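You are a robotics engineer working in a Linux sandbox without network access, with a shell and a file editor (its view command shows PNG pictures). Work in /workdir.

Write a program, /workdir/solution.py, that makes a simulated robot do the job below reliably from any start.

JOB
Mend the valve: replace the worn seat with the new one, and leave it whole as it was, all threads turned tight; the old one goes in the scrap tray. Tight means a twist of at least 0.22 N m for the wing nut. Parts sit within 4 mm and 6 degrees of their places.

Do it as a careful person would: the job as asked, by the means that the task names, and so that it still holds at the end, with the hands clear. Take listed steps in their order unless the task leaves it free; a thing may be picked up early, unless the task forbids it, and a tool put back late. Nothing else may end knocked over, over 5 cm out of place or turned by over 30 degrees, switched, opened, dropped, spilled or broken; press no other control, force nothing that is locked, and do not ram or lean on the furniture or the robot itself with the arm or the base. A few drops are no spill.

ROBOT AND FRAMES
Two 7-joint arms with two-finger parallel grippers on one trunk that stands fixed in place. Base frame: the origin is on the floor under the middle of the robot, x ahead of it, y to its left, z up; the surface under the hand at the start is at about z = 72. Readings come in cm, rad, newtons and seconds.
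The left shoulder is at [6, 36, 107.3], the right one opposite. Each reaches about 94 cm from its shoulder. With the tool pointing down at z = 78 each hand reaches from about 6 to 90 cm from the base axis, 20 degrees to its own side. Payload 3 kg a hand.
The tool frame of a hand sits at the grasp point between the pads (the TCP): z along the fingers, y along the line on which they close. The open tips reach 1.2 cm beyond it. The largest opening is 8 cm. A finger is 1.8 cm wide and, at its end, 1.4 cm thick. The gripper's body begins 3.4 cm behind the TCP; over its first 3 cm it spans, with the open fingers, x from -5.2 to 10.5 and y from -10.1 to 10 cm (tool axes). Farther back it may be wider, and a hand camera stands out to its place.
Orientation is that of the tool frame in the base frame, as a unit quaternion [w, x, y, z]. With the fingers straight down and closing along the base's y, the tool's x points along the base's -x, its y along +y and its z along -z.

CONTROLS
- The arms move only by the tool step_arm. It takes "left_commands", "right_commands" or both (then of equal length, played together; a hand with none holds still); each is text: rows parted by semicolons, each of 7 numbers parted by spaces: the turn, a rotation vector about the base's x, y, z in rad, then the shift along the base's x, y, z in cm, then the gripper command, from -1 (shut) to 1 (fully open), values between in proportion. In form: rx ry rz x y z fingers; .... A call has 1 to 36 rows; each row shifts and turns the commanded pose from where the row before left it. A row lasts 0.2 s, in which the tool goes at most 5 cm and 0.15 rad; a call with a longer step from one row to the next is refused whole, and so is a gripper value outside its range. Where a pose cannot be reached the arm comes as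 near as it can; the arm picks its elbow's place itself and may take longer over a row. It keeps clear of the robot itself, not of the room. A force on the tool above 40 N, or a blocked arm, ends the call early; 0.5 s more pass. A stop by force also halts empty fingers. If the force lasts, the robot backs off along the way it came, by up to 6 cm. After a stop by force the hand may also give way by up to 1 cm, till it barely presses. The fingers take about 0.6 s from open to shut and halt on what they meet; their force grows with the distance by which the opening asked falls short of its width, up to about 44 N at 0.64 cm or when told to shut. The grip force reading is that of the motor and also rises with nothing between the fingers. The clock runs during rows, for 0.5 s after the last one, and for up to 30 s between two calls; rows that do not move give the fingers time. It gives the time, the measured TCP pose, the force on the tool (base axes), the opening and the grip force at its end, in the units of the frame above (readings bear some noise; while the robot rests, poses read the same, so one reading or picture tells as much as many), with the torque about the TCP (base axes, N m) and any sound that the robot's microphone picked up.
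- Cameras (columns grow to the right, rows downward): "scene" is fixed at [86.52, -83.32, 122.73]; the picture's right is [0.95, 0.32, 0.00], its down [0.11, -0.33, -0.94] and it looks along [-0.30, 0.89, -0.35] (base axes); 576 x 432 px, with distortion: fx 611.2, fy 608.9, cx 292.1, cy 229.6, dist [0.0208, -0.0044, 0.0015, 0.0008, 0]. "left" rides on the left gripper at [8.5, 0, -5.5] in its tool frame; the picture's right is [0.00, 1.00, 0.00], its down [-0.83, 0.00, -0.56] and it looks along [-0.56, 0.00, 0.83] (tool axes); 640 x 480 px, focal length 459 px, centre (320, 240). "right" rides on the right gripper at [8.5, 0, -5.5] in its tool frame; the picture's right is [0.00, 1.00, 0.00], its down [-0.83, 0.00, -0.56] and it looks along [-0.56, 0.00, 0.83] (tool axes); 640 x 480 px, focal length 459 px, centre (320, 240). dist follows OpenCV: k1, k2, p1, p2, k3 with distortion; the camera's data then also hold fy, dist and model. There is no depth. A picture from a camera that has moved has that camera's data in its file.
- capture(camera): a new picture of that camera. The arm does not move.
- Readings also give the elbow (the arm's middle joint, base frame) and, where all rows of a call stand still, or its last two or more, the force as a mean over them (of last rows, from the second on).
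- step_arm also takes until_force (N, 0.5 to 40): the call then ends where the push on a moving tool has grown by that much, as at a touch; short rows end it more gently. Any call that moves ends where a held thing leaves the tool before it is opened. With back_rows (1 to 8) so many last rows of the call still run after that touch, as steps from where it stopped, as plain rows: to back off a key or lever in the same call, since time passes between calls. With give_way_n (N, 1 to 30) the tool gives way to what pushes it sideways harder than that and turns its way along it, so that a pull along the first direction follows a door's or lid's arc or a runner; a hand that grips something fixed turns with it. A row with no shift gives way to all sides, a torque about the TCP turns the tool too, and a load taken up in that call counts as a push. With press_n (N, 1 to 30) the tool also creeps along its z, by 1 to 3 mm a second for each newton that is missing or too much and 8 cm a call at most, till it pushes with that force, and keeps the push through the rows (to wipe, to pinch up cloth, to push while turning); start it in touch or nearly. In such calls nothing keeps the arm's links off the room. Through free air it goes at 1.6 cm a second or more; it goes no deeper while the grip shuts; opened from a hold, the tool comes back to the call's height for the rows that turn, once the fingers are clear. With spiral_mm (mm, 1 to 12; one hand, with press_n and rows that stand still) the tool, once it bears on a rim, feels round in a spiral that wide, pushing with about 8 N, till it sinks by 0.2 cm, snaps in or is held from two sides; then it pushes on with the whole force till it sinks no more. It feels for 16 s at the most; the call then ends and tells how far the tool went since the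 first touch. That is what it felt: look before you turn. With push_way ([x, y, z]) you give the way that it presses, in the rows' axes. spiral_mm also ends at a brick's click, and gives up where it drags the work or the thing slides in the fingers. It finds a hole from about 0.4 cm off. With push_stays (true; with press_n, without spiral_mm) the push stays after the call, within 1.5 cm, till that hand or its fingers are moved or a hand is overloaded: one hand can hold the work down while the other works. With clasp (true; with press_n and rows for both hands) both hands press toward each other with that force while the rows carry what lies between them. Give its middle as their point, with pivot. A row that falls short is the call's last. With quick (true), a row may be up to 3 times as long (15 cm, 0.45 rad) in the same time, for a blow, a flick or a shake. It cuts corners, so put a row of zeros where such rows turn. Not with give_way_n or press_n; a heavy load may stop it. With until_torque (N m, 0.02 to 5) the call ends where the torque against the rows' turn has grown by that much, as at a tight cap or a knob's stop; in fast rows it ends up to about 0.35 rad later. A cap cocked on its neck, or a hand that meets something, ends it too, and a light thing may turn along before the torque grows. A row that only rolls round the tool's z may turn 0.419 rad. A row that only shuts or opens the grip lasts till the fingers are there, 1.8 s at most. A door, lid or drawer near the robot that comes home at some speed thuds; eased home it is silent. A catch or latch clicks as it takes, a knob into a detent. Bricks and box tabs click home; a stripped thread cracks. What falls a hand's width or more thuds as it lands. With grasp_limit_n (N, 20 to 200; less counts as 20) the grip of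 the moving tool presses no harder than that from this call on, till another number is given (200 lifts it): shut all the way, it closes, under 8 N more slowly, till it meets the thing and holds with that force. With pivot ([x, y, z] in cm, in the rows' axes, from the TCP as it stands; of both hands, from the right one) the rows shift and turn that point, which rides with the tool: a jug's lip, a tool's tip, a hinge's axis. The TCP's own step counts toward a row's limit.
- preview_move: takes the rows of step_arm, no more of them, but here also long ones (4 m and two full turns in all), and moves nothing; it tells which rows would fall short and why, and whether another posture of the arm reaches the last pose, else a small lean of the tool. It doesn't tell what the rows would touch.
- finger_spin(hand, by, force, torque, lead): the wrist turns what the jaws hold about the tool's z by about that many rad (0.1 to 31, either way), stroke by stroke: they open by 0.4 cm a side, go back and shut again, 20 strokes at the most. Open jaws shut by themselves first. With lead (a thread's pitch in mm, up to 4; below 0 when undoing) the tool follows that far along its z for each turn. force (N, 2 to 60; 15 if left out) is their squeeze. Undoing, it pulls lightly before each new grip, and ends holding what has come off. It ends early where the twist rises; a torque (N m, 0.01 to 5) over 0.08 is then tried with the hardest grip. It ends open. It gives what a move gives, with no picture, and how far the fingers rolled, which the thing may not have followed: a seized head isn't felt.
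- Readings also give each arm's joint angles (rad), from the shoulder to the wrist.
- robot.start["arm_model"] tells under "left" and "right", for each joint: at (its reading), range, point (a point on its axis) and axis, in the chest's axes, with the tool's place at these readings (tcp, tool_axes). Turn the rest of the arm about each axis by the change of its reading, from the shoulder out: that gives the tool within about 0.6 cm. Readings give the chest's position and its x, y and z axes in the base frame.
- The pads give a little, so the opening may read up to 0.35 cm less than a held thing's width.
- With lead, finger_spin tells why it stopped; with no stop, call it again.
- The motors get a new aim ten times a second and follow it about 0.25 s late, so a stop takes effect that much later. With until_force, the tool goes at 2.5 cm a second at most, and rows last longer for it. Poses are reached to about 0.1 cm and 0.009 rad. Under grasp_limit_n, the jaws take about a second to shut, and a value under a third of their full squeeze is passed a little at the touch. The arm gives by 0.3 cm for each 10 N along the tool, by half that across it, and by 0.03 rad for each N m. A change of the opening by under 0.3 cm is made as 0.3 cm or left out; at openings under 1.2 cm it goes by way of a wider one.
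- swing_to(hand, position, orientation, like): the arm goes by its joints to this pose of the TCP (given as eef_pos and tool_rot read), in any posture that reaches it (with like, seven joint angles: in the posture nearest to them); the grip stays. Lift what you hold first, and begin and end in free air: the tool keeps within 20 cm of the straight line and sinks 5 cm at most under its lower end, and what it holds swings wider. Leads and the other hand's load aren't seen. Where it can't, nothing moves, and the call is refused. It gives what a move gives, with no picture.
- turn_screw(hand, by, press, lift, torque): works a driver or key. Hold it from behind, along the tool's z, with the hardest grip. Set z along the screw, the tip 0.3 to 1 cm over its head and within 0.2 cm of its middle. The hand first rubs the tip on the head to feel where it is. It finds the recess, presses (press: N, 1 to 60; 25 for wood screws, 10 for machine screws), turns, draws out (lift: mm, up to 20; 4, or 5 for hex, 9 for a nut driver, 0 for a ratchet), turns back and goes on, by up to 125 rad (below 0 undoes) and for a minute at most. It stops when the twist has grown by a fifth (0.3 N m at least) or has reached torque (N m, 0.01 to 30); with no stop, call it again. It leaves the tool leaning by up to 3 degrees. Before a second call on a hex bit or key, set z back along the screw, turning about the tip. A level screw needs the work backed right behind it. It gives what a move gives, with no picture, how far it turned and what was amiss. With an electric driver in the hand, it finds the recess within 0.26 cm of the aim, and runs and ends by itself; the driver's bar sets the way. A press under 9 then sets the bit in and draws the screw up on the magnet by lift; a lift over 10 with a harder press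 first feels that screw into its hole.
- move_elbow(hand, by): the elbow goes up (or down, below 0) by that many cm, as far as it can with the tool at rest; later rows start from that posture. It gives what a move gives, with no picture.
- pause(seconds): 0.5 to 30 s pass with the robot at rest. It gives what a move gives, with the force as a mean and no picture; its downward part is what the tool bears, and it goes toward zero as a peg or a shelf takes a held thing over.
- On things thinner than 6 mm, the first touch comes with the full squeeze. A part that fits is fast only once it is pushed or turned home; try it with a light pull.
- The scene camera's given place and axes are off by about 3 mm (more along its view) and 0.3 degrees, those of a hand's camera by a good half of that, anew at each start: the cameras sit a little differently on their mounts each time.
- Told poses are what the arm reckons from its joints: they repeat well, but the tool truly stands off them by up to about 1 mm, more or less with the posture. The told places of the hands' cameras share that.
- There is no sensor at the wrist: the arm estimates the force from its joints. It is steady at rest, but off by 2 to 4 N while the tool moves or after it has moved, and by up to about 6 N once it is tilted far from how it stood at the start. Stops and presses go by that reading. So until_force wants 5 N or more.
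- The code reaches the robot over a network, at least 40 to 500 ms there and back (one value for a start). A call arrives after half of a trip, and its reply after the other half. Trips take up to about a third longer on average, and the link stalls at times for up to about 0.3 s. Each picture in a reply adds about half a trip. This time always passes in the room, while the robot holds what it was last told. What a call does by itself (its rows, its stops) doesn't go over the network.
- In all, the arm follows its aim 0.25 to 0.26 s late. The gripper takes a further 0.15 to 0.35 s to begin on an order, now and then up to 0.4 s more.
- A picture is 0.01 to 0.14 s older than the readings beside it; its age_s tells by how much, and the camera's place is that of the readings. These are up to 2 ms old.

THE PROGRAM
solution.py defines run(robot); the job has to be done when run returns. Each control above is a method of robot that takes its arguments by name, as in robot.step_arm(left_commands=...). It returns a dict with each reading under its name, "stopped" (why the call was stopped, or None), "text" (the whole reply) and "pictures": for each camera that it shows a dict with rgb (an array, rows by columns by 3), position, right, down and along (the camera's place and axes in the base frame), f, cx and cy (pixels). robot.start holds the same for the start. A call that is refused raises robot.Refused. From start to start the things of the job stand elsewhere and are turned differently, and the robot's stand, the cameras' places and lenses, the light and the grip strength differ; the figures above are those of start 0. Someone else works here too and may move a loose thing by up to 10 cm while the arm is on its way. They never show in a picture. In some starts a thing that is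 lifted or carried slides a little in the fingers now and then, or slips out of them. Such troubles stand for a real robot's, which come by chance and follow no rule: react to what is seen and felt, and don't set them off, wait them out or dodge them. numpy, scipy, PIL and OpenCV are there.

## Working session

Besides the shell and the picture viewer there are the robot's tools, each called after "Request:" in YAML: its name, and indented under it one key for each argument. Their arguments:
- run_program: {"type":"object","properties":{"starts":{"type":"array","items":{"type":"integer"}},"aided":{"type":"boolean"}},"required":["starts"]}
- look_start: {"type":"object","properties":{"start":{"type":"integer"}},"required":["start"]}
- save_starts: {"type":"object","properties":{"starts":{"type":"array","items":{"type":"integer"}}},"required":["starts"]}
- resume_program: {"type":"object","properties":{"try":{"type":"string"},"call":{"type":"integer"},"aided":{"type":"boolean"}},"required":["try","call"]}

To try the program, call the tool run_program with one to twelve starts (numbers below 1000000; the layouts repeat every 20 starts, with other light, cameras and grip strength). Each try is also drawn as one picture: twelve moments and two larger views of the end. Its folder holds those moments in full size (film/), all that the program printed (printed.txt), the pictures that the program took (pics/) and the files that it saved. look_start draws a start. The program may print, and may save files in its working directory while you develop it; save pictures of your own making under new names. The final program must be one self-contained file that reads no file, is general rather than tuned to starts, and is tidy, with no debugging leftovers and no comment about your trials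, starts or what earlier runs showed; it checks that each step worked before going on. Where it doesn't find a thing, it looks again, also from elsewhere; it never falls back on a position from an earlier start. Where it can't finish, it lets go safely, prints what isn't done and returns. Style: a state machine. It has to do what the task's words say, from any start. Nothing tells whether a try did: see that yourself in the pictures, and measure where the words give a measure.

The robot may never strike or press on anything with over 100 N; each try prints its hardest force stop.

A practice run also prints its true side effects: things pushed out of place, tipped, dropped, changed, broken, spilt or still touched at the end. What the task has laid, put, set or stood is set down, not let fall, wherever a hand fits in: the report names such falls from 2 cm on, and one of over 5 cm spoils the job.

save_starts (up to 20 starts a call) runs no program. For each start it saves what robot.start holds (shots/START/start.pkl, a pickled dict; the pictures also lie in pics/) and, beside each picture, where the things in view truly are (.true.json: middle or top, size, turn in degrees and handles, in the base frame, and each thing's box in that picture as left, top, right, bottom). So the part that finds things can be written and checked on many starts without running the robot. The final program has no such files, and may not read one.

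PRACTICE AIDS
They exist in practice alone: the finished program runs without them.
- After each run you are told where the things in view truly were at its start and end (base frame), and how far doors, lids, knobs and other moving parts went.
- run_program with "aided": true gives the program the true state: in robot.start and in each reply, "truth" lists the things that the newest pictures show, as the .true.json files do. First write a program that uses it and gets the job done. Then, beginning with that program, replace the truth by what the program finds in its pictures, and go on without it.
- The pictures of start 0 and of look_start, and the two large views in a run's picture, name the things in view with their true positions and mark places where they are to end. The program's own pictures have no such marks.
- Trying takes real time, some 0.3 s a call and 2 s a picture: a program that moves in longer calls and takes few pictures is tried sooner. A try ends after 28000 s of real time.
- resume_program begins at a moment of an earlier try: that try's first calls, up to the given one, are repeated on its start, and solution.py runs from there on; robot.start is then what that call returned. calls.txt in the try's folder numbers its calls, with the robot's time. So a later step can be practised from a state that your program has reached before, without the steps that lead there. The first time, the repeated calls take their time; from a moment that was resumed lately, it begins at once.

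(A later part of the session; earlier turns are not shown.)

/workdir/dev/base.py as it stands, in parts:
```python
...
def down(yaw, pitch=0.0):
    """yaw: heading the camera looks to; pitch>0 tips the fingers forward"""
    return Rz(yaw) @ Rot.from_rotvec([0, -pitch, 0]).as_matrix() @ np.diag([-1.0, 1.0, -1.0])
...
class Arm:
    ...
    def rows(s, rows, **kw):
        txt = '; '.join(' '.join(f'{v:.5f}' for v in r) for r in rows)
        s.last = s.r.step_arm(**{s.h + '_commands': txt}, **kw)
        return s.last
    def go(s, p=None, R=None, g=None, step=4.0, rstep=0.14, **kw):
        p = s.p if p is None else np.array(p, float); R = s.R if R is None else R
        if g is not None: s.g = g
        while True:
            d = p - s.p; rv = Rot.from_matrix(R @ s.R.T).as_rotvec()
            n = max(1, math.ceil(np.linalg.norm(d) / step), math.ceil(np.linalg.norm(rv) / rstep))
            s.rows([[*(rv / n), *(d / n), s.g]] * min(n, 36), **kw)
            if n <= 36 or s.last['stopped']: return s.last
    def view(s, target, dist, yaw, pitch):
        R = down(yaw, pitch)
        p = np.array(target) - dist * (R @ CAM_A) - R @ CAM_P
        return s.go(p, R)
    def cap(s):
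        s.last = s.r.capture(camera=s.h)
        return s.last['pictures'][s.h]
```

```bash
cd /workdir; ls -R runs/002_start0 | head -50; cut -c1-900 runs/002_start0/printed.txt | head -70; cat runs/002_start0/calls.txt | cut -c1-300
```

```text
runs/002_start0:
calls.txt
film
film.png
pics
printed.txt
solution.py

runs/002_start0/film:
00_0s.png
01_0s.png
02_0s.png
03_7s.png
04_7s.png
05_7s.png
06_7s.png
07_7s.png
08_7s.png
09_7s.png
10_7s.png
11_7s.png

runs/002_start0/pics:
000_left.json
000_left.png
000_right.json
000_right.png
000_scene.json
000_scene.png
003_right.json
003_right.png
006_right.json
006_right.png
[{'name': 'new seat', 'centre': [56.4, -5.6, 72.8], 'size': [4.2, 4.2, 1.6], 'yaw': -79.0, 'tilt': 0, 'foot_top_z': [72.0, 73.6]}, {'name': 'valve barrel', 'centre': [67.1, -14.8, 79.0], 'size': [5.6, 5.6, 5.0], 'yaw': -45.0, 'tilt': 0, 'foot_top_z': [76.5, 81.5]}, {'name': 'stem guide', 'centre': [67.1, -14.8, 82.0], 'size': [5.6, 5.6, 2.1], 'yaw': -45.0, 'tilt': 0, 'foot_top_z': [81.0, 83.1]}, {'name': 'outlet cover', 'centre': [67.1, -14.8, 84.9], 'size': [16.0, 5.6, 5.2], 'yaw': -45.0, 'tilt': 0, 'foot_top_z': [82.3, 87.5]}, {'name': 'wing nut', 'centre': [62.4, -10.1, 84.3], 'size': [4.2, 1.8, 2.5], 'yaw': -45.0, 'tilt': 0, 'foot_top_z': [83.1, 85.6]}, {'name': 'wing nut', 'centre': [71.8, -19.4, 84.3], 'size': [4.2, 1.8, 2.5], 'yaw': -45.0, 'tilt': 0, 'foot_top_z': [83.1, 85.6]}, {'name': 'scrap', 'top': [51.5, 7.0, 72.4], 'size': [9.4, 11.4], 'yaw': -64.0}, {'name': 'scrap tray', 
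clock: 2.0
left_eef_pos: [39.97, 39.94, 110.0]
left_tool_rot: [0.002, 0.001, 1.0, -0.002]
left_ft_force: [-1.3, -1.7, 0.8]
left_moment: [0.35, -0.07, 0.02]
left_grip_width: 8.0
left_gripper_force: 0.0
left_joint angles: [0.098, -0.691, -0.188, 2.623, -0.124, 1.201, -0.005]
left_elbow: [-7.69, 38.9, 136.81]
right_eef_pos: [47.77, -27.85, 112.44]
right_tool_rot: [-0.001, 0.0, 1.0, 0.0]
right_ft_force: [0.4, -0.1, -0.9]
right_moment: [-0.06, 0.17, 0.01]
right_grip_width: 8.0
right_gripper_force: 0.1
right_joint angles: [0.098, -0.41, 0.084, 2.354, 0.037, 1.197, 0.162]
right_elbow: [0.89, -35.8, 139.59]
left joints allow a turn about the tool's z of: [4.538, -3.142]
chest position: [0.02, -0.02, 107.3]
chest axes: [[1.0, 0.0001, -0.0001], [-0.0001, 1.0, 0.0002], [0.0001, -0.0002, 1.0]]
{'stopped': None, 'text': <class 'str'>, 'clock': 2.0, 'left_eef_pos': [39.97, 39.94, 110.0], 'left_tool_rot': [0.002, 0.001, 1.0, -0.002], 'left_ft_force': [-1.3, -1.7, 0.8], 'left_moment': [0.35, -0.07, 0.02], 'left_grip_width': 8.0, 'left_gripper_force': 0.0, 'left_joint angles': [0.098, -0.691, -0.188, 2.623, -0.124, 1.201, -0.005], 'left_elbow': [-7.69, 38.9, 136.81], 'right_eef_pos': [47.77, -27.85, 112.44], 'right_tool_rot': [-0.001, 0.0, 1.0, 0.0], 'right_ft_force': [0.4, -0.1, -0.9], 'right_moment': [-0.06, 0.17, 0.01], 'right_grip_width': 8.0, 'right_gripper_force': 0.1, 'right_joint angles': [0.098, -0.41, 0.084, 2.354, 0.037, 1.197, 0.162], 'right_elbow': [0.89, -35.8, 139.59], "left joints allow a turn about the tool's z of": [4.538, -3.142], 'chest position': [0.02, -0.02, 107.3], 'chest axes': [[1.0, 0.0001, -0.0001], [-0.0001, 1.0, 0.0002], [0.0001, -0.0002, 1.0]], 'truth
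clock: 4.1
left_eef_pos: [40.07, 39.96, 110.0]
left_tool_rot: [0.001, 0.0, 1.0, -0.001]
left_ft_force: [-1.5, -1.7, 0.6]
left_moment: [0.3, -0.12, 0.0]
left_grip_width: 8.0
left_gripper_force: 0.1
left_joint angles: [0.098, -0.688, -0.187, 2.62, -0.126, 1.201, -0.002]
left_elbow: [-7.6, 38.9, 136.91]
right_eef_pos: [60.01, -20.04, 105.04]
right_tool_rot: [0.139, -0.378, 0.914, 0.057]
right_ft_force: [0.2, -1.6, 1.8]
right_moment: [0.01, 0.1, 0.01]
right_grip_width: 8.0
right_gripper_force: 0.1
right_joint angles: [0.248, -0.044, 0.014, 2.257, 0.239, 0.679, -0.689]
right_elbow: [12.61, -34.21, 139.22]
right joints allow a turn about the tool's z of: [2.618, -2.967]
chest position: [0.02, -0.0, 107.3]
chest axes: [[1.0, 0.0001, -0.0001], [-0.0001, 1.0, 0.0], [0.0001, 0.0, 1.0]]
taken dict_keys(['stopped', 'text', 'taken', 'truth', 'pictures'])
[{'name': 'new seat', 'centre': [56.4, -5.6, 72.8], 'size': [4.2, 4.2, 1.6], 'yaw': -79.0, 'tilt': 0, 'foot_top_z': [72.0, 73.6]}, {'name': 'valve barrel', 'centre': [67.1, -14.8, 79.0], 'size': [5.6, 5.6, 5.0], 'yaw': -45.0, 'tilt': 0, 'foot_top_z': [76.5, 81.5]}, {'name': 'stem guide', 'centre': [67.1, -14.8, 82.0], 'size': [5.6, 5.6, 2.1], 'yaw': -45.0, 'tilt': 0, 'foot_top_z': [81.0, 83.1]}, {'name': 'outlet cover', 'centre': [67.1, -14.8, 84.9], 'size': [16.0, 5.6, 5.2], 'yaw': -45.0, 'tilt': 0, 'foot_top_z': [82.3, 87.5]}, {'name': 'wing nut', 'centre': [62.4, -10.1, 84.3], 'size': [4.2, 1.8, 2.5], 'yaw': -45.0, 'tilt': 0, 'foot_top_z': [83.1, 85.6]}, {'name': 'wing nut', 'centre': [71.8, -19.4, 84.3], 'size': [4.2, 1.8, 2.5], 'yaw': -45.0, 'tilt': 0, 'foot_top_z': [83.1, 85.6]}, {'name': 'scrap', 'top': [51.5, 7.0, 72.4], 'size': [9.4, 11.4], 'yaw': -64.0}, {'name': 'leaflet', 'ce
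{'name': 'leaflet', 'centre': [86.6, 2.4, 85.3], 'size': [42.0, 19.3, 26.5], 'yaw': -47.0, 'tilt': 0, 'foot_top_z': [72.0, 98.5]}
clock: 6.7
left_eef_pos: [40.04, 39.94, 110.01]
left_tool_rot: [0.001, 0.0, 1.0, 0.0]
left_ft_force: [-1.5, -1.4, 0.3]
left_moment: [0.24, -0.17, -0.03]
left_grip_width: 8.0
left_gripper_force: 0.1
left_joint angles: [0.098, -0.688, -0.185, 2.62, -0.126, 1.201, -0.002]
left_elbow: [-7.6, 38.9, 136.91]
right_eef_pos: [76.54, 5.09, 101.28]
right_tool_rot: [0.159, -0.379, 0.909, 0.067]
right_ft_force: [0.2, -0.1, 0.9]
right_moment: [-0.06, 0.01, 0.13]
right_grip_width: 8.0
right_gripper_force: 0.1
right_joint angles: [0.463, 0.766, 0.075, 1.185, 0.056, 0.86, -0.311]
right_elbow: [30.62, -23.0, 124.41]
right joints allow a turn about the tool's z of: [2.618, -3.665]
chest position: [-0.01, -0.01, 107.3]
chest axes: [[1.0, 0.0, 0.0002], [0.0, 1.0, 0.0001], [-0.0002, -0.0001, 1.0]]
Traceback (most recent call last):
1 2.0 s step_arm
2 4.1 s step_arm
3 4.3 s capture
4 6.7 s step_arm
5 6.9 s capture
```

```bash
cd /workdir; python3 - <<'EOF'
s=open('dev/base.py').read()
s=s.replace("""        s.last = s.r.capture(camera=s.h)
        return s.last['pictures'][s.h]""","""        s.shot = s.r.capture(camera=s.h)
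        return s.shot['pictures'][s.h]""")
open('dev/base.py','w').write(s)
EOF
cat > dev/e1.py <<'EOF'
def run(robot):
    a = Arm(robot, 'right')
    l = Arm(robot, 'left')
    r = l.go([40, 40, 110])
    y = math.radians(45)
    r = a.go([60, -20, 105], down(y, 0.3))
    L = np.array([86.6, 2.4, 85.3])
    u = np.array([math.cos(y), -math.sin(y), 0]); v = np.array([math.cos(y), math.sin(y), 0])
    for du, dz in ((-12, 7), (-4, 7), (4, 7), (12, 7), (4, 0), (-4, 0), (-12, 0)):
        r = a.view(L + du * u + [0, 0, dz] + v * (dz * 0.5 - 3), 20, y, 0.3); print(r['right_eef_pos'], r['stopped'])
        a.cap()
    a.go([60, -20, 105], down(y, 0.0))
    V = np.array([67.1, -14.8, 81])
    for yy, pp, d in ((45, 0.0, 24), (45, 0.6, 24), (0, 0.5, 24), (-45, 0.3, 26)):
        r = a.view(V, d, math.radians(yy), pp); print(r['right_eef_pos'], r['stopped'])
        a.cap()
EOF
cat dev/base.py dev/e1.py > solution.py
```

```text
(no output)
```

Request:
run_program:
  starts: [0]
  aided: true

```text
start 0: the program ran to its end; ended at 29 s after 25 calls; force stops 0; side effects: none; picture: runs/003_start0/film.png
truly, at the start (base frame, cm): new seat middle [56.4, -5.6, 72.8], turned -79.0 degrees; valve barrel middle [67.1, -14.8, 79.0], turned -45.0 degrees; stem guide middle [67.1, -14.8, 82.0], turned -45.0 degrees; outlet cover middle [67.1, -14.8, 84.9], turned -45.0 degrees; wing nut middle [62.4, -10.1, 84.3], turned -45.0 degrees; wing nut middle [71.8, -19.4, 84.3], turned -45.0 degrees; scrap top [51.5, 7.0, 72.4], turned -64.0 degrees; scrap tray middle [51.5, 7.0, 73.2], turned -64.0 degrees
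truly, at the end (base frame, cm): new seat middle [56.4, -5.6, 72.8], turned -79.0 degrees; valve barrel middle [67.1, -14.8, 79.0], turned -45.0 degrees; stem guide middle [67.1, -14.8, 82.0], turned -45.0 degrees; outlet cover middle [67.1, -14.8, 84.9], turned -45.0 degrees; wing nut middle [62.4, -10.1, 84.3], turned -45.0 degrees; wing nut middle [71.8, -19.4, 84.3], turned -45.0 degrees; scrap top [51.5, 7.0, 72.4], turned -64.0 degrees; scrap tray middle [51.5, 7.0, 73.2], turned -64.0 degrees; leaflet middle [86.6, 2.4, 85.3], turned -47.0 degrees
[74.24, 7.09, 101.98] None
[79.94, 1.42, 101.99] None
[84.35, -3.03, 102.01] None
[84.46, -3.27, 102.09] None
[83.08, -6.66, 95.05] None
[77.49, -1.23, 94.89] None
[71.83, 4.62, 94.95] None
[63.55, -18.37, 95.44] None
[58.47, -23.54, 89.93] None
[55.88, -14.82, 91.12] None
[59.51, -7.21, 94.39] None
```

```bash
cd /workdir; cat > dev/mont.py <<'EOF'
import sys, cv2, numpy as np, glob, os
# usage: mont.py out cols scale files...
out, cols, sc = sys.argv[1], int(sys.argv[2]), float(sys.argv[3])
ims=[]
for f in sys.argv[4:]:
    im=cv2.imread(f); im=cv2.resize(im,(int(640*sc),int(480*sc)),interpolation=cv2.INTER_CUBIC if sc>1 else cv2.INTER_AREA)
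    cv2.putText(im,os.path.basename(f)[:-4],(5,18),0,0.55,(0,255,255),2); ims.append(im)
while len(ims)%cols: ims.append(ims[0]*0)
cv2.imwrite(out,np.vstack([np.hstack(ims[i:i+cols]) for i in range(0,len(ims),cols)]))
EOF
ls runs/003_start0/pics/*.png; F=(runs/003_start0/pics/0*_right.png); python3 dev/mont.py tmp/a.png 3 1 ${F[@]:1:3} ${F[@]:5:3};  python3 dev/mont.py tmp/b.png 2 1.3 ${F[@]:8:4}
```

```text
runs/003_start0/pics/000_left.png
runs/003_start0/pics/000_right.png
runs/003_start0/pics/000_scene.png
runs/003_start0/pics/005_right.png
runs/003_start0/pics/007_right.png
runs/003_start0/pics/009_right.png
runs/003_start0/pics/011_right.png
runs/003_start0/pics/014_right.png
runs/003_start0/pics/016_right.png
runs/003_start0/pics/018_right.png
runs/003_start0/pics/022_right.png
runs/003_start0/pics/024_right.png
runs/003_start0/pics/027_right.png
runs/003_start0/pics/029_right.png
```

View /workdir/tmp/a.png

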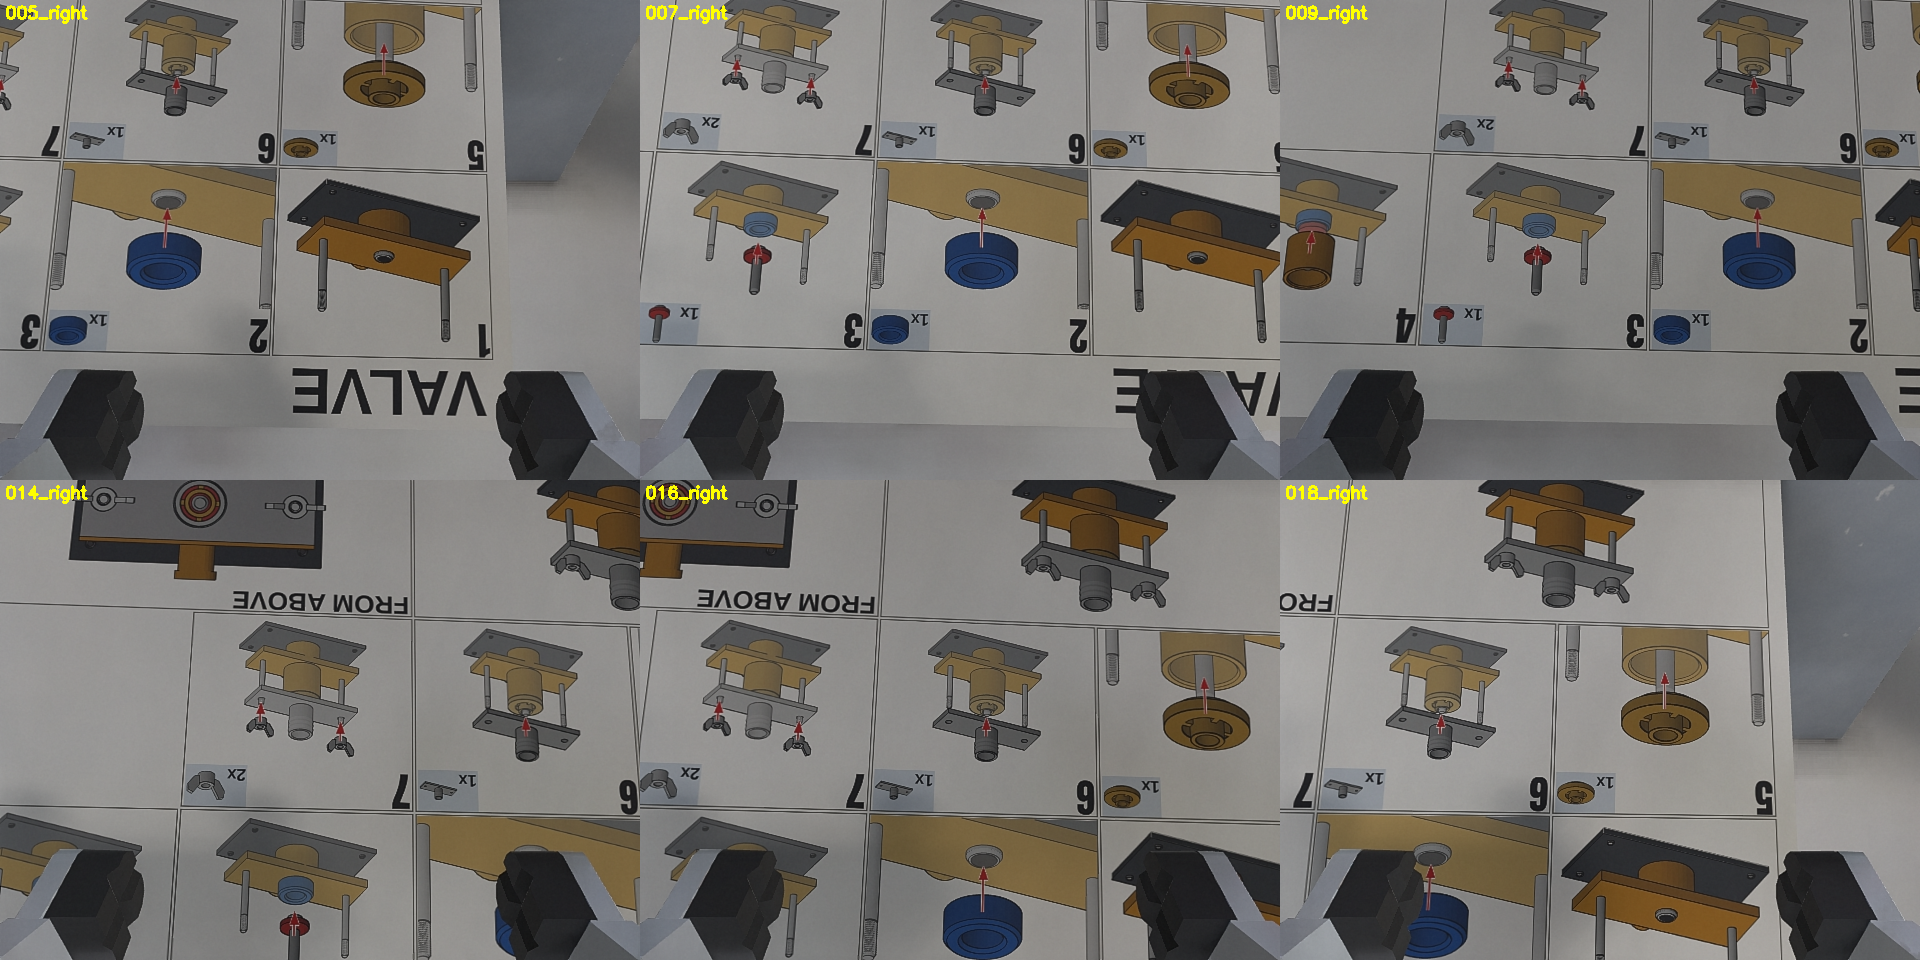

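View /workdir/tmp/b.png

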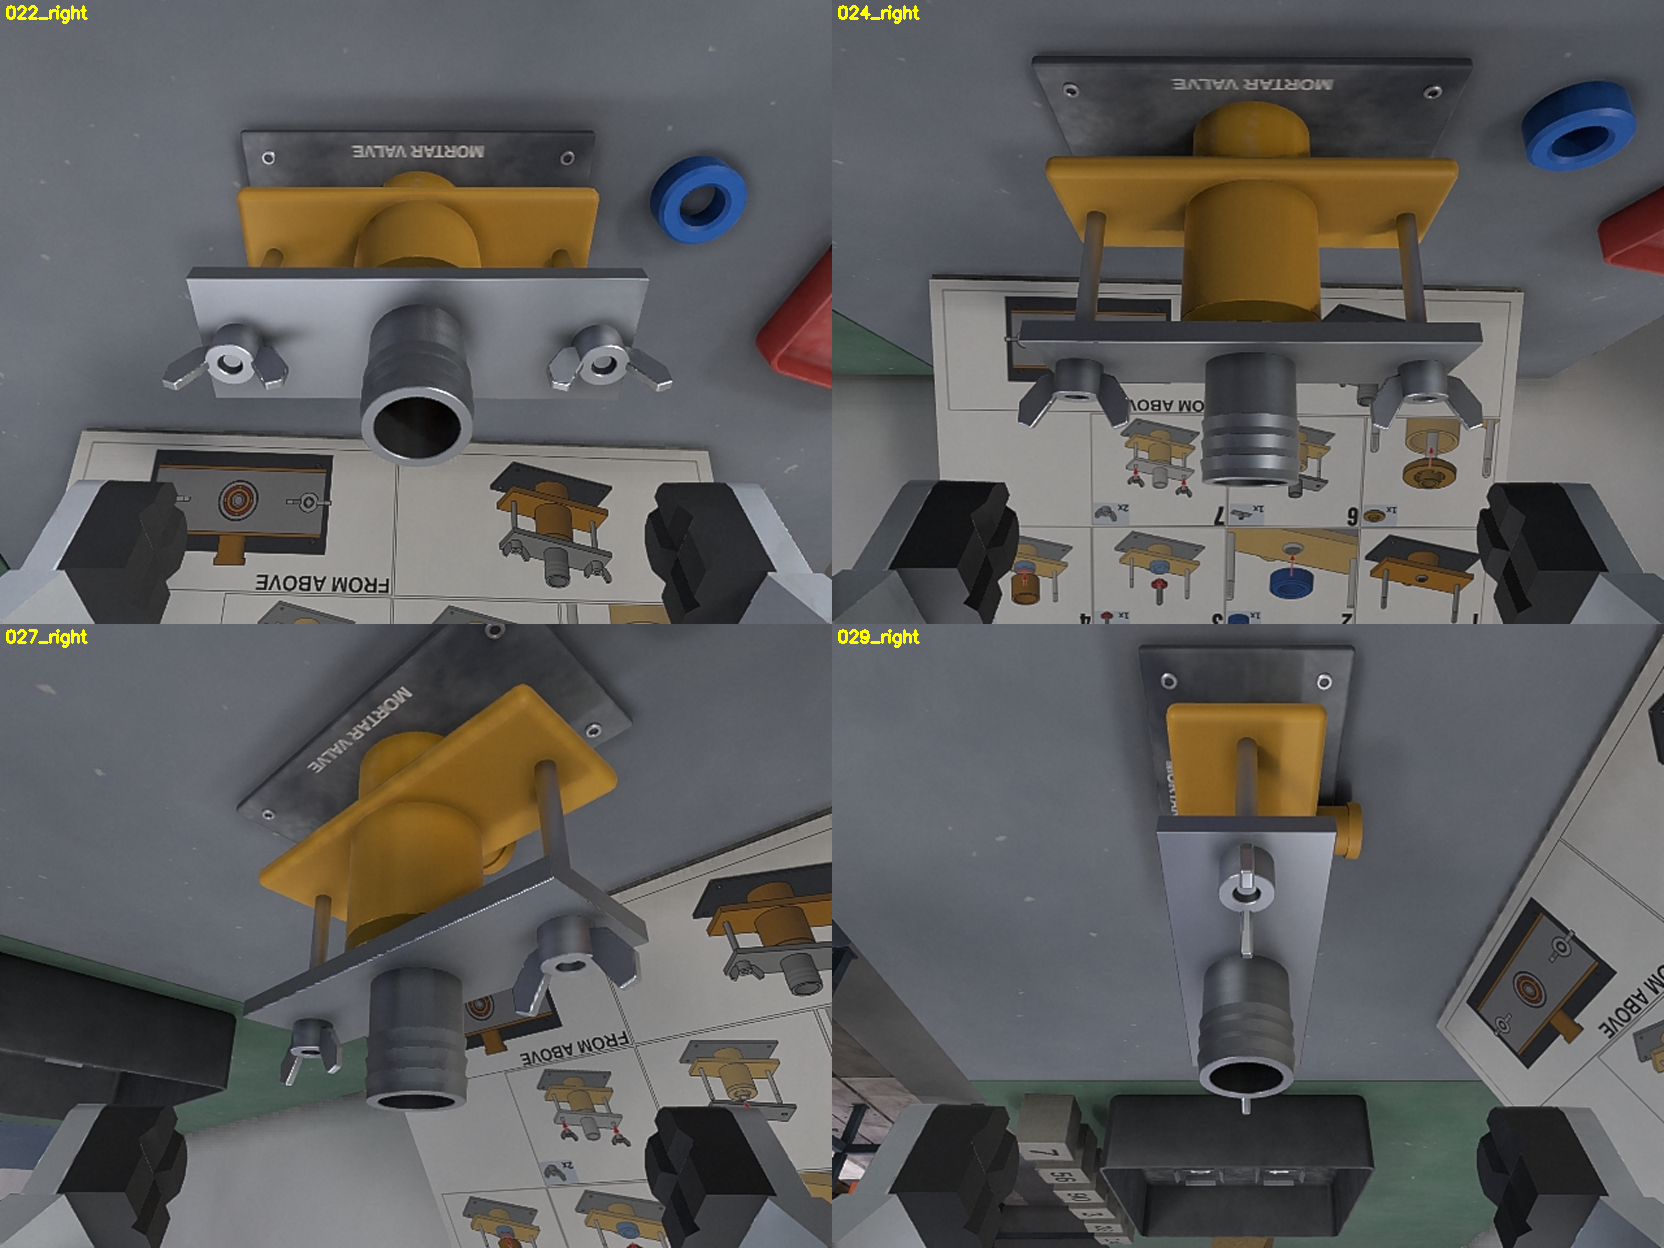

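```bash
cd /workdir; cat >> dev/base.py <<'EOF'

def show(tag, r, h='right'):
    print(tag, r.get('clock'), r.get(h + '_eef_pos'), r.get(h + '_tool_rot'), 'F', r.get(h + '_ft_force'), 'M', r.get(h + '_moment'), 'w', r.get(h + '_grip_width'), r.get(h + '_gripper_force'), 'j7', r.get(h + '_joint angles', [0])[-1], 'STOP', r['stopped'])
    extra = [l for l in r['text'].split('\n') if not l.startswith(('left_', 'right_', 'chest', 'clock', 'right joints', 'left joints'))]
    if extra: print('     ', extra)
def truth(r, names):
    for t in r.get('truth') or []:
        if any(n in t['name'] for n in names): print('      T', {k: v for k, v in t.items()})
EOF
cat > dev/e2.py <<'EOF'
def run(robot):
    a = Arm(robot, 'right')
    l = Arm(robot, 'left')
    r = l.go([40, 40, 110])
    y = math.radians(-45)
    N = np.array([67.1 - 6.6 * .7071, -14.8 + 6.6 * .7071, 84.5])
    show('a', a.go(N + [0, 0, 8], down(y), g=0.0)); a.cap()
    show('b', a.go(N, down(y), step=1, until_force=8)); a.cap()
    show('c', a.go(g=-1, grasp_limit_n=30)); a.cap()
    for i in range(5):
        show('turn', a.rows([[0, 0, 0.15, 0, 0, 0, -1]] * 3))
    a.cap(); truth(a.shot, ['nut'])
    a.last = r = robot.finger_spin(hand='right', by=-3.0, lead=-1.5, force=20); show('spin', r); print(r.keys())
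    a.cap(); truth(a.shot, ['nut'])
    a.last = r = robot.finger_spin(hand='right', by=-6.28, lead=-1.5, force=20); show('spin', r)
    a.cap(); truth(a.shot, ['nut'])
EOF
cat dev/base.py dev/e2.py > solution.py
```

```text
(no output)
```

Request:
run_program:
  starts: [0]
  aided: true

```text
start 0: the program ran to its end; ended at 120 s after 17 calls; force stops 0; side effects: cv cover is still touched; picture: runs/004_start0/film.png
truly, at the start (base frame, cm): new seat middle [56.4, -5.6, 72.8], turned -79.0 degrees; valve barrel middle [67.1, -14.8, 79.0], turned -45.0 degrees; stem guide middle [67.1, -14.8, 82.0], turned -45.0 degrees; outlet cover middle [67.1, -14.8, 84.9], turned -45.0 degrees; wing nut middle [62.4, -10.1, 84.3], turned -45.0 degrees; wing nut middle [71.8, -19.4, 84.3], turned -45.0 degrees; scrap top [51.5, 7.0, 72.4], turned -64.0 degrees; scrap tray middle [51.5, 7.0, 73.2], turned -64.0 degrees
truly, at the end (base frame, cm): new seat middle [56.4, -5.6, 72.8], turned -79.0 degrees; valve barrel middle [67.1, -14.8, 79.0], turned -45.0 degrees; stem guide middle [67.1, -14.8, 82.1], turned -45.0 degrees; outlet cover middle [67.1, -14.8, 84.9], turned -44.0 degrees; wing nut middle [62.4, -10.1, 84.5], turned 180.0 degrees; wing nut middle [71.8, -19.4, 84.3], turned -45.0 degrees; scrap top [51.5, 7.0, 72.4], turned -64.0 degrees; scrap tray middle [51.5, 7.0, 73.2], turned -64.0 degrees; leaflet middle [86.6, 2.4, 85.3], turned -47.0 degrees
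, -0.7, 0.5] M [0.06, 0.04, 0.17] w 4.0 0.1 j7 1.318 STOP None
c 11.4 [62.38, -10.08, 84.53] [0.001, 0.382, 0.924, 0.0] F [0.8, -1.4, 1.7] M [0.02, 0.13, 0.18] w 1.71 26.2 j7 1.318 STOP None
turn 13.0 [62.36, -10.11, 84.54] [0.0, 0.166, 0.986, 0.0] F [-0.1, -0.8, 1.2] M [0.09, 0.14, 0.07] w 1.71 26.4 j7 0.909 STOP None
turn 14.3 [62.36, -10.15, 84.54] [-0.001, -0.057, 0.998, 0.001] F [-2.6, -4.2, 2.6] M [0.07, -0.07, 0.15] w 1.71 26.7 j7 0.499 STOP None
turn 15.7 [62.37, -10.18, 84.55] [0.0, -0.279, 0.96, 0.0] F [-1.4, -2.5, 1.4] M [-0.12, 0.11, 0.2] w 1.71 25.6 j7 0.094 STOP None
turn 17.0 [62.39, -10.2, 84.56] [-0.002, -0.486, 0.874, 0.0] F [-0.6, -3.8, 1.0] M [0.12, -0.05, 0.13] w 1.71 26.3 j7 -0.314 STOP None
turn 18.3 [62.41, -10.22, 84.57] [0.0, -0.669, 0.743, 0.002] F [1.7, -2.3, 1.3] M [-0.09, 0.03, 0.07] w 1.71 26.5 j7 -0.71 STOP None
      T {'name': 'wing nut', 'centre': [62.4, -10.1, 84.4], 'size': [4.2, 1.8, 2.5], 'yaw': 84.0, 'tilt': 0, 'foot_top_z': [83.1, 85.6]}
      T {'name': 'wing nut', 'centre': [71.8, -19.4, 84.3], 'size': [4.2, 1.8, 2.5], 'yaw': -45.0, 'tilt': 0, 'foot_top_z': [83.1, 85.6]}
spin 53.0 [62.44, -10.15, 84.67] [0.001, -0.667, 0.745, 0.003] F [-0.7, -0.3, -0.6] M [-0.01, -0.12, -0.04] w 4.84 0.0 j7 -0.75 STOP None
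      ['fingers rolled: -3.002', 'strokes: 3']
dict_keys(['stopped', 'text', 'clock', 'left_eef_pos', 'left_tool_rot', 'left_ft_force', 'left_mean force', 'left_moment', 'left_grip_width', 'left_gripper_force', 'left_joint angles', 'left_elbow', 'right_eef_pos', 'right_tool_rot', 'right_ft_force', 'right_mean force', 'right_moment', 'right_grip_width', 'right_gripper_force', 'right_joint angles', 'right_elbow', 'chest position', 'chest axes', 'fingers rolled', 'strokes', 'truth', 'pictures'])
      T {'name': 'wing nut', 'centre': [62.4, -10.1, 84.4], 'size': [4.2, 1.8, 2.5], 'yaw': -123.0, 'tilt': 0, 'foot_top_z': [83.2, 85.7]}
      T {'name': 'wing nut', 'centre': [71.8, -19.4, 84.3], 'size': [4.2, 1.8, 2.5], 'yaw': -45.0, 'tilt': 0, 'foot_top_z': [83.1, 85.6]}
spin 119.1 [62.41, -10.12, 84.78] [0.0, 0.954, 0.3, -0.005] F [-2.3, 0.8, 0.3] M [-0.09, -0.22, 0.07] w 4.71 0.1 j7 -2.868 STOP None
      ['fingers rolled: -6.283', 'strokes: 6']
      T {'name': 'wing nut', 'centre': [62.4, -10.1, 84.5], 'size': [4.2, 1.8, 2.5], 'yaw': 180.0, 'tilt': 0, 'foot_top_z': [83.3, 85.8]}
      T {'name': 'wing nut', 'centre': [71.8, -19.4, 84.3], 'size': [4.2, 1.8, 2.5], 'yaw': -45.0, 'tilt': 0, 'foot_top_z': [83.1, 85.6]}
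```

```bash
cd /workdir; head -5 runs/004_start0/printed.txt; F=(runs/004_start0/pics/0*_right.png); python3 dev/mont.py tmp/a.png 3 1 ${F[@]:1:6}
```

```text
a 4.5 [62.48, -10.2, 92.49] [0.0, 0.383, 0.924, -0.001] F [-1.1, -0.5, 0.2] M [0.05, -0.08, 0.01] w 4.0 0.1 j7 1.292 STOP None
b 8.8 [62.36, -10.07, 84.52] [0.001, 0.382, 0.924, 0.0] F [1.3, -0.7, 0.5] M [0.06, 0.04, 0.17] w 4.0 0.1 j7 1.318 STOP None
c 11.4 [62.38, -10.08, 84.53] [0.001, 0.382, 0.924, 0.0] F [0.8, -1.4, 1.7] M [0.02, 0.13, 0.18] w 1.71 26.2 j7 1.318 STOP None
turn 13.0 [62.36, -10.11, 84.54] [0.0, 0.166, 0.986, 0.0] F [-0.1, -0.8, 1.2] M [0.09, 0.14, 0.07] w 1.71 26.4 j7 0.909 STOP None
turn 14.3 [62.36, -10.15, 84.54] [-0.001, -0.057, 0.998, 0.001] F [-2.6, -4.2, 2.6] M [0.07, -0.07, 0.15] w 1.71 26.7 j7 0.499 STOP None
```

View /workdir/tmp/a.png

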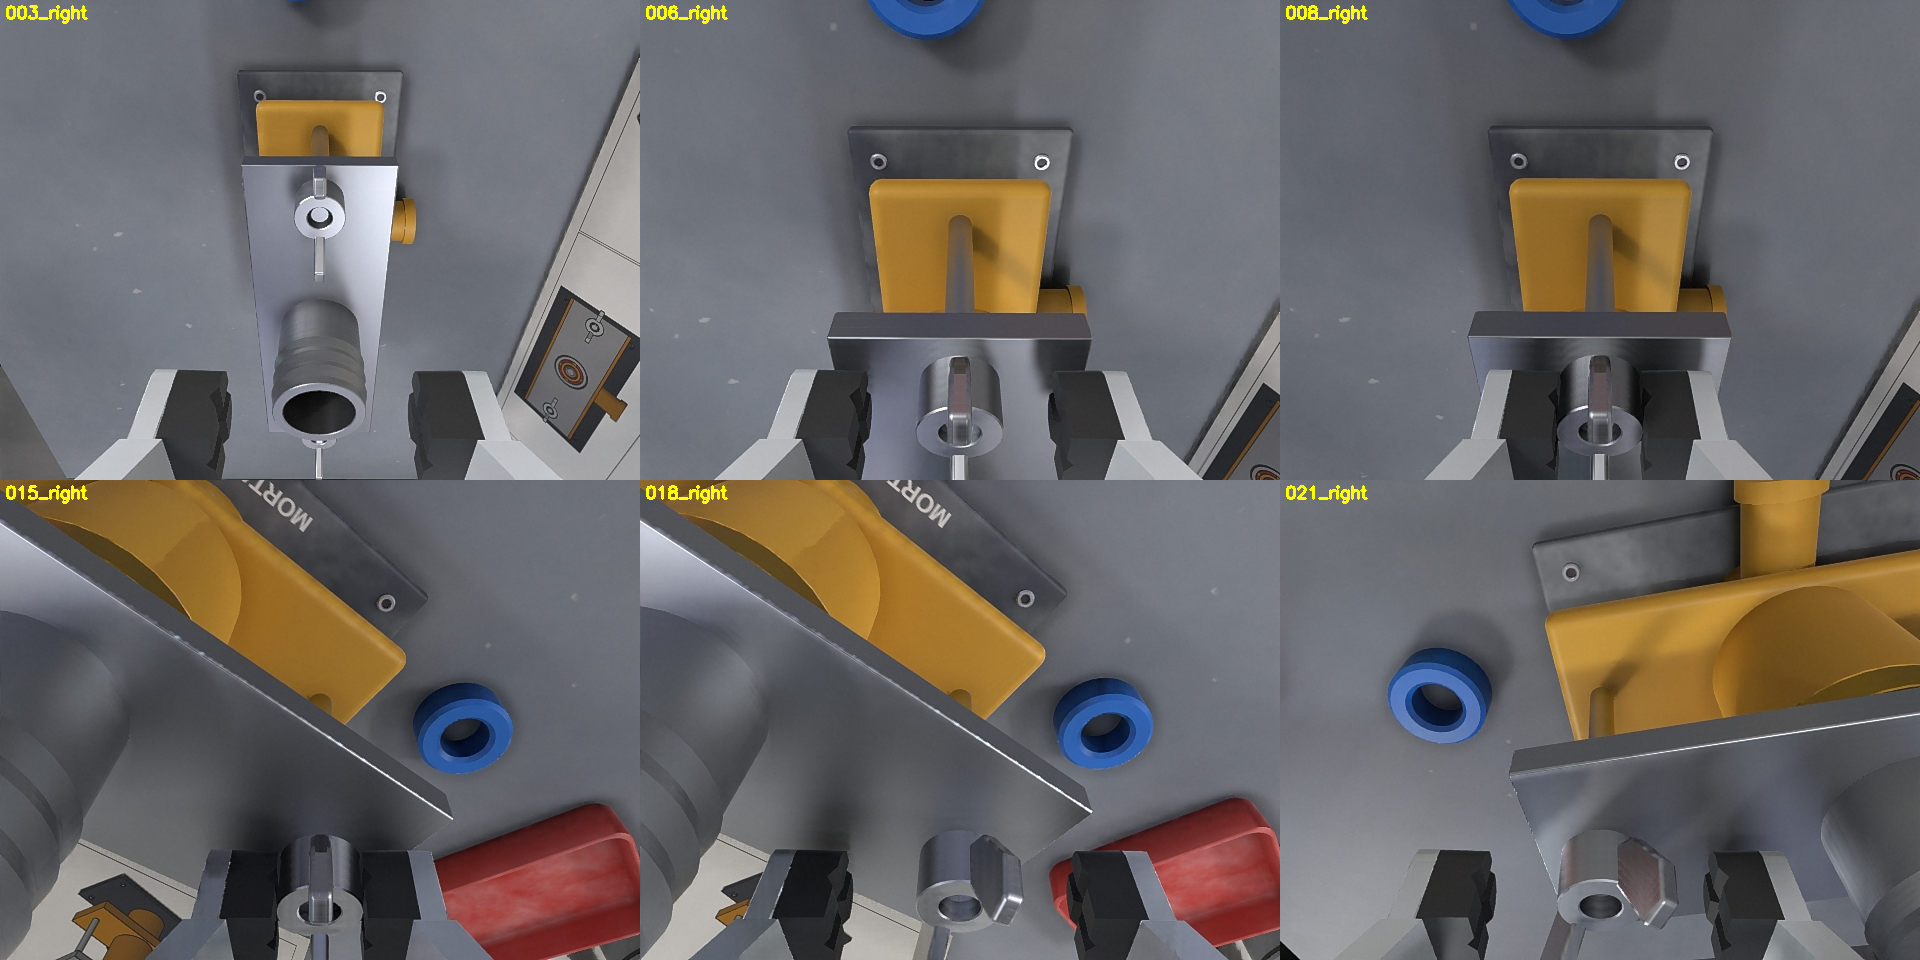

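View /workdir/runs/004_start0/film.png

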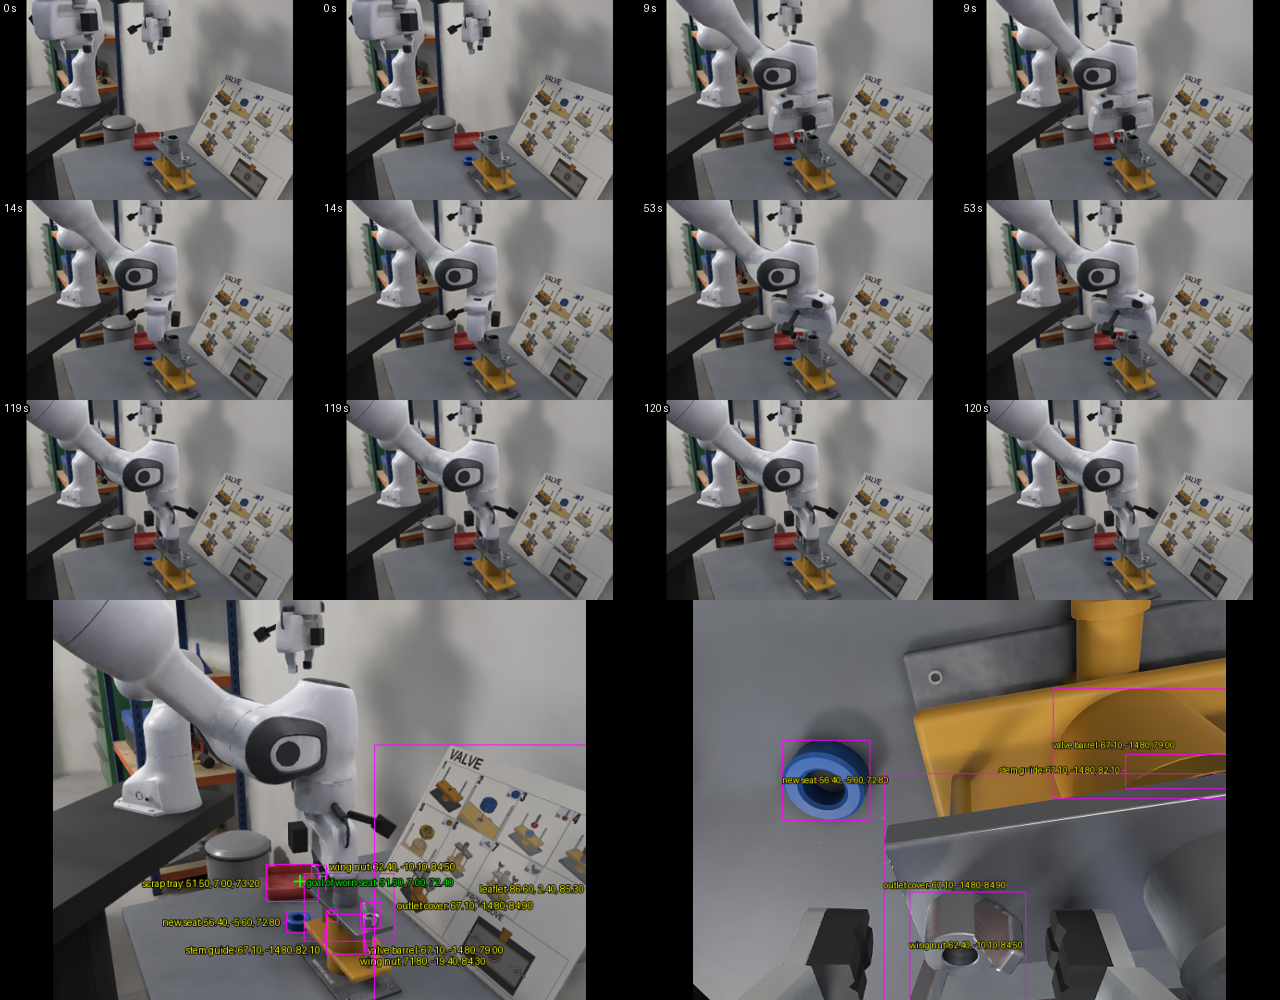

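```bash
cd /workdir; cat > dev/e3.py <<'EOF'
def run(robot):
    a = Arm(robot, 'right')
    l = Arm(robot, 'left')
    r = l.go([40, 40, 110])
    y = math.radians(-45)
    N = np.array([67.105 - 6.6 * .7071, -14.78 + 6.6 * .7071, 84.5])
    show('a', a.go(N + [0, 0, 8], down(y), g=-0.3)); print(N)
    for i in range(3): show('z', a.rows([[0, 0, 0, 0, 0, 0, a.g]]))
    for i in range(2): show('go', a.go(N + [0, 0, 8], down(y)))
    for k in range(2):
        show('r+', a.rows([[0, 0, math.pi / 8, 0, 0, 0, a.g]] * 8))
        show('z', a.rows([[0, 0, 0, 0, 0, 0, a.g]]))
        show('r-', a.rows([[0, 0, -math.pi / 8, 0, 0, 0, a.g]] * 8))
        show('z', a.rows([[0, 0, 0, 0, 0, 0, a.g]]))
    show('b', a.go(N, down(y), step=2))
    pitch = 0.125
    z = N[2]
    for k in range(18):
        show('shut', a.rows([[0, 0, 0, 0, 0, 0, -1]], grasp_limit_n=25))
        show('turn', a.rows([[0, 0, math.pi / 8, 0, 0, pitch / 16, -1]] * 8))
        z += pitch / 2
        show('pull', a.rows([[0, 0, 0, 0, 0, 0.25, -1]] + [[0, 0, 0, 0, 0, 0, -1]] * 2))
        f1 = a.last['right_mean force'][2]
        if k % 4 == 0 or k > 8: a.cap(); truth(a.shot, ['nut'])
        show('back', a.rows([[0, 0, 0, 0, 0, -0.25, -1]] + [[0, 0, 0, 0, 0, 0, -1]] * 2))
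        print('K', k, f1, a.last['right_mean force'][2])
        if abs(f1 - a.last['right_mean force'][2]) < 3: break
        show('ret', a.rows([[0, 0, 0, 0, 0, 0, -0.3]] + [[0, 0, 0, 0, 0, 1.4, -0.3]] * 2 + [[0, 0, -math.pi / 8, 0, 0, 0, -0.3]] * 8 + [[0, 0, 0, 0, 0, 0, -0.3]] + [[0, 0, 0, 0, 0, -1.4, -0.3]] * 2))
        show('fix', a.go([N[0], N[1], z], down(y), g=-0.3))
    show('up', a.rows([[0, 0, 0, 0, 0, 0.5, -1]] * 6, until_force=10))
    a.cap(); truth(a.shot, ['nut'])
EOF
cat dev/base.py dev/e3.py > solution.py
```

```text
(no output)
```

Request:
run_program:
  starts: [0]
  aided: true

```text
start 0: the program ran to its end; ended at 174 s after 101 calls; force stops 0; side effects: cv nut0 is still touched; picture: runs/005_start0/film.png
truly, at the start (base frame, cm): new seat middle [56.4, -5.6, 72.8], turned -79.0 degrees; valve barrel middle [67.1, -14.8, 79.0], turned -45.0 degrees; stem guide middle [67.1, -14.8, 82.0], turned -45.0 degrees; outlet cover middle [67.1, -14.8, 84.9], turned -45.0 degrees; wing nut middle [62.4, -10.1, 84.3], turned -45.0 degrees; wing nut middle [71.8, -19.4, 84.3], turned -45.0 degrees; scrap top [51.5, 7.0, 72.4], turned -64.0 degrees; scrap tray middle [51.5, 7.0, 73.2], turned -64.0 degrees
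truly, at the end (base frame, cm): new seat middle [56.4, -5.6, 72.8], turned -79.0 degrees; valve poppet middle [67.1, -14.8, 80.5], turned -45.0 degrees; valve barrel middle [67.1, -14.8, 79.0], turned -45.0 degrees; stem guide middle [67.1, -14.8, 82.0], turned -45.0 degrees; outlet cover middle [67.1, -14.8, 84.9], turned -45.0 degrees; wing nut middle [62.4, -10.1, 88.2], turned 112.0 degrees; wing nut middle [71.8, -19.4, 84.3], turned -45.0 degrees; worn seat middle [67.1, -14.8, 77.3], turned -45.0 degrees; scrap top [51.5, 7.0, 72.4], turned -64.0 degrees; scrap tray middle [51.5, 7.0, 73.2], turned -64.0 degrees; leaflet middle [86.6, 2.4, 85.3], turned -47.0 degrees
7 1.456 STOP None
fix 153.0 [62.42, -10.12, 85.18] [0.002, 0.382, 0.924, -0.002] F [0.7, -1.9, -0.1] M [0.04, -0.13, 0.04] w 2.82 0.0 j7 1.463 STOP None
shut 154.7 [62.4, -10.13, 85.19] [0.002, 0.382, 0.924, -0.003] F [0.6, -1.6, -0.2] M [0.09, -0.13, 0.05] w 1.61 21.7 j7 1.463 STOP None
turn 157.0 [62.45, -10.18, 85.25] [-0.001, 0.924, -0.383, 0.0] F [0.3, -4.3, 0.6] M [0.24, -0.08, 0.12] w 1.61 21.5 j7 -1.389 STOP None
pull 158.3 [62.45, -10.18, 85.26] [-0.001, 0.924, -0.382, 0.0] F [1.9, -2.7, -6.2] M [0.21, -0.14, 0.19] w 1.61 22.1 j7 -1.391 STOP None
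      T {'name': 'wing nut', 'centre': [62.4, -10.1, 85.1], 'size': [4.2, 1.8, 2.5], 'yaw': -68.0, 'tilt': 0, 'foot_top_z': [83.8, 86.3]}
      T {'name': 'wing nut', 'centre': [71.8, -19.4, 84.3], 'size': [4.2, 1.8, 2.5], 'yaw': -45.0, 'tilt': 0, 'foot_top_z': [83.1, 85.6]}
back 159.9 [62.45, -10.17, 85.26] [-0.001, 0.924, -0.382, 0.001] F [0.0, -4.3, 0.5] M [0.19, -0.08, 0.2] w 1.61 21.6 j7 -1.391 STOP None
K 11 -6.4 0.53
ret 163.8 [62.43, -10.05, 85.33] [0.001, 0.382, 0.924, -0.001] F [-0.1, -0.7, 0.5] M [-0.13, 0.13, 0.03] w 2.82 0.0 j7 1.48 STOP None
fix 164.7 [62.44, -10.09, 85.21] [0.001, 0.382, 0.924, -0.001] F [-0.2, -0.7, 0.5] M [0.02, -0.04, 0.14] w 2.82 0.0 j7 1.48 STOP None
shut 166.4 [62.43, -10.15, 85.21] [0.001, 0.382, 0.924, -0.001] F [-0.5, -1.1, -0.2] M [0.12, 0.07, 0.13] w 1.61 21.8 j7 1.478 STOP None
turn 168.7 [62.4, -10.14, 85.29] [0.0, 0.925, -0.381, 0.002] F [0.3, -0.1, -0.9] M [0.12, 0.07, 0.13] w 1.61 21.8 j7 -1.391 STOP None
pull 170.0 [62.4, -10.16, 85.55] [0.0, 0.924, -0.383, 0.002] F [0.4, -0.8, -1.5] M [0.13, -0.03, 0.09] w 1.61 21.7 j7 -1.391 STOP None
      T {'name': 'wing nut', 'centre': [62.5, -10.1, 85.4], 'size': [4.2, 1.8, 2.5], 'yaw': 112.0, 'tilt': 0, 'foot_top_z': [84.2, 86.7]}
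      T {'name': 'wing nut', 'centre': [71.8, -19.4, 84.3], 'size': [4.2, 1.8, 2.5], 'yaw': -45.0, 'tilt': 0, 'foot_top_z': [83.1, 85.6]}
back 171.6 [62.41, -10.16, 85.27] [0.0, 0.924, -0.383, 0.002] F [0.6, 0.0, -0.8] M [-0.13, 0.3, 0.12] w 1.61 21.7 j7 -1.389 STOP None
K 12 -1.51 -0.74
up 173.5 [62.4, -10.13, 88.33] [0.0, 0.924, -0.383, 0.002] F [-0.5, -1.1, -1.2] M [0.02, 0.06, 0.01] w 1.61 21.8 j7 -1.403 STOP None
      T {'name': 'wing nut', 'centre': [62.4, -10.1, 88.2], 'size': [4.2, 1.8, 2.5], 'yaw': 112.0, 'tilt': 0, 'foot_top_z': [86.9, 89.5]}
      T {'name': 'wing nut', 'centre': [71.8, -19.4, 84.3], 'size': [4.2, 1.8, 2.5], 'yaw': -45.0, 'tilt': 0, 'foot_top_z': [83.1, 85.6]}
```

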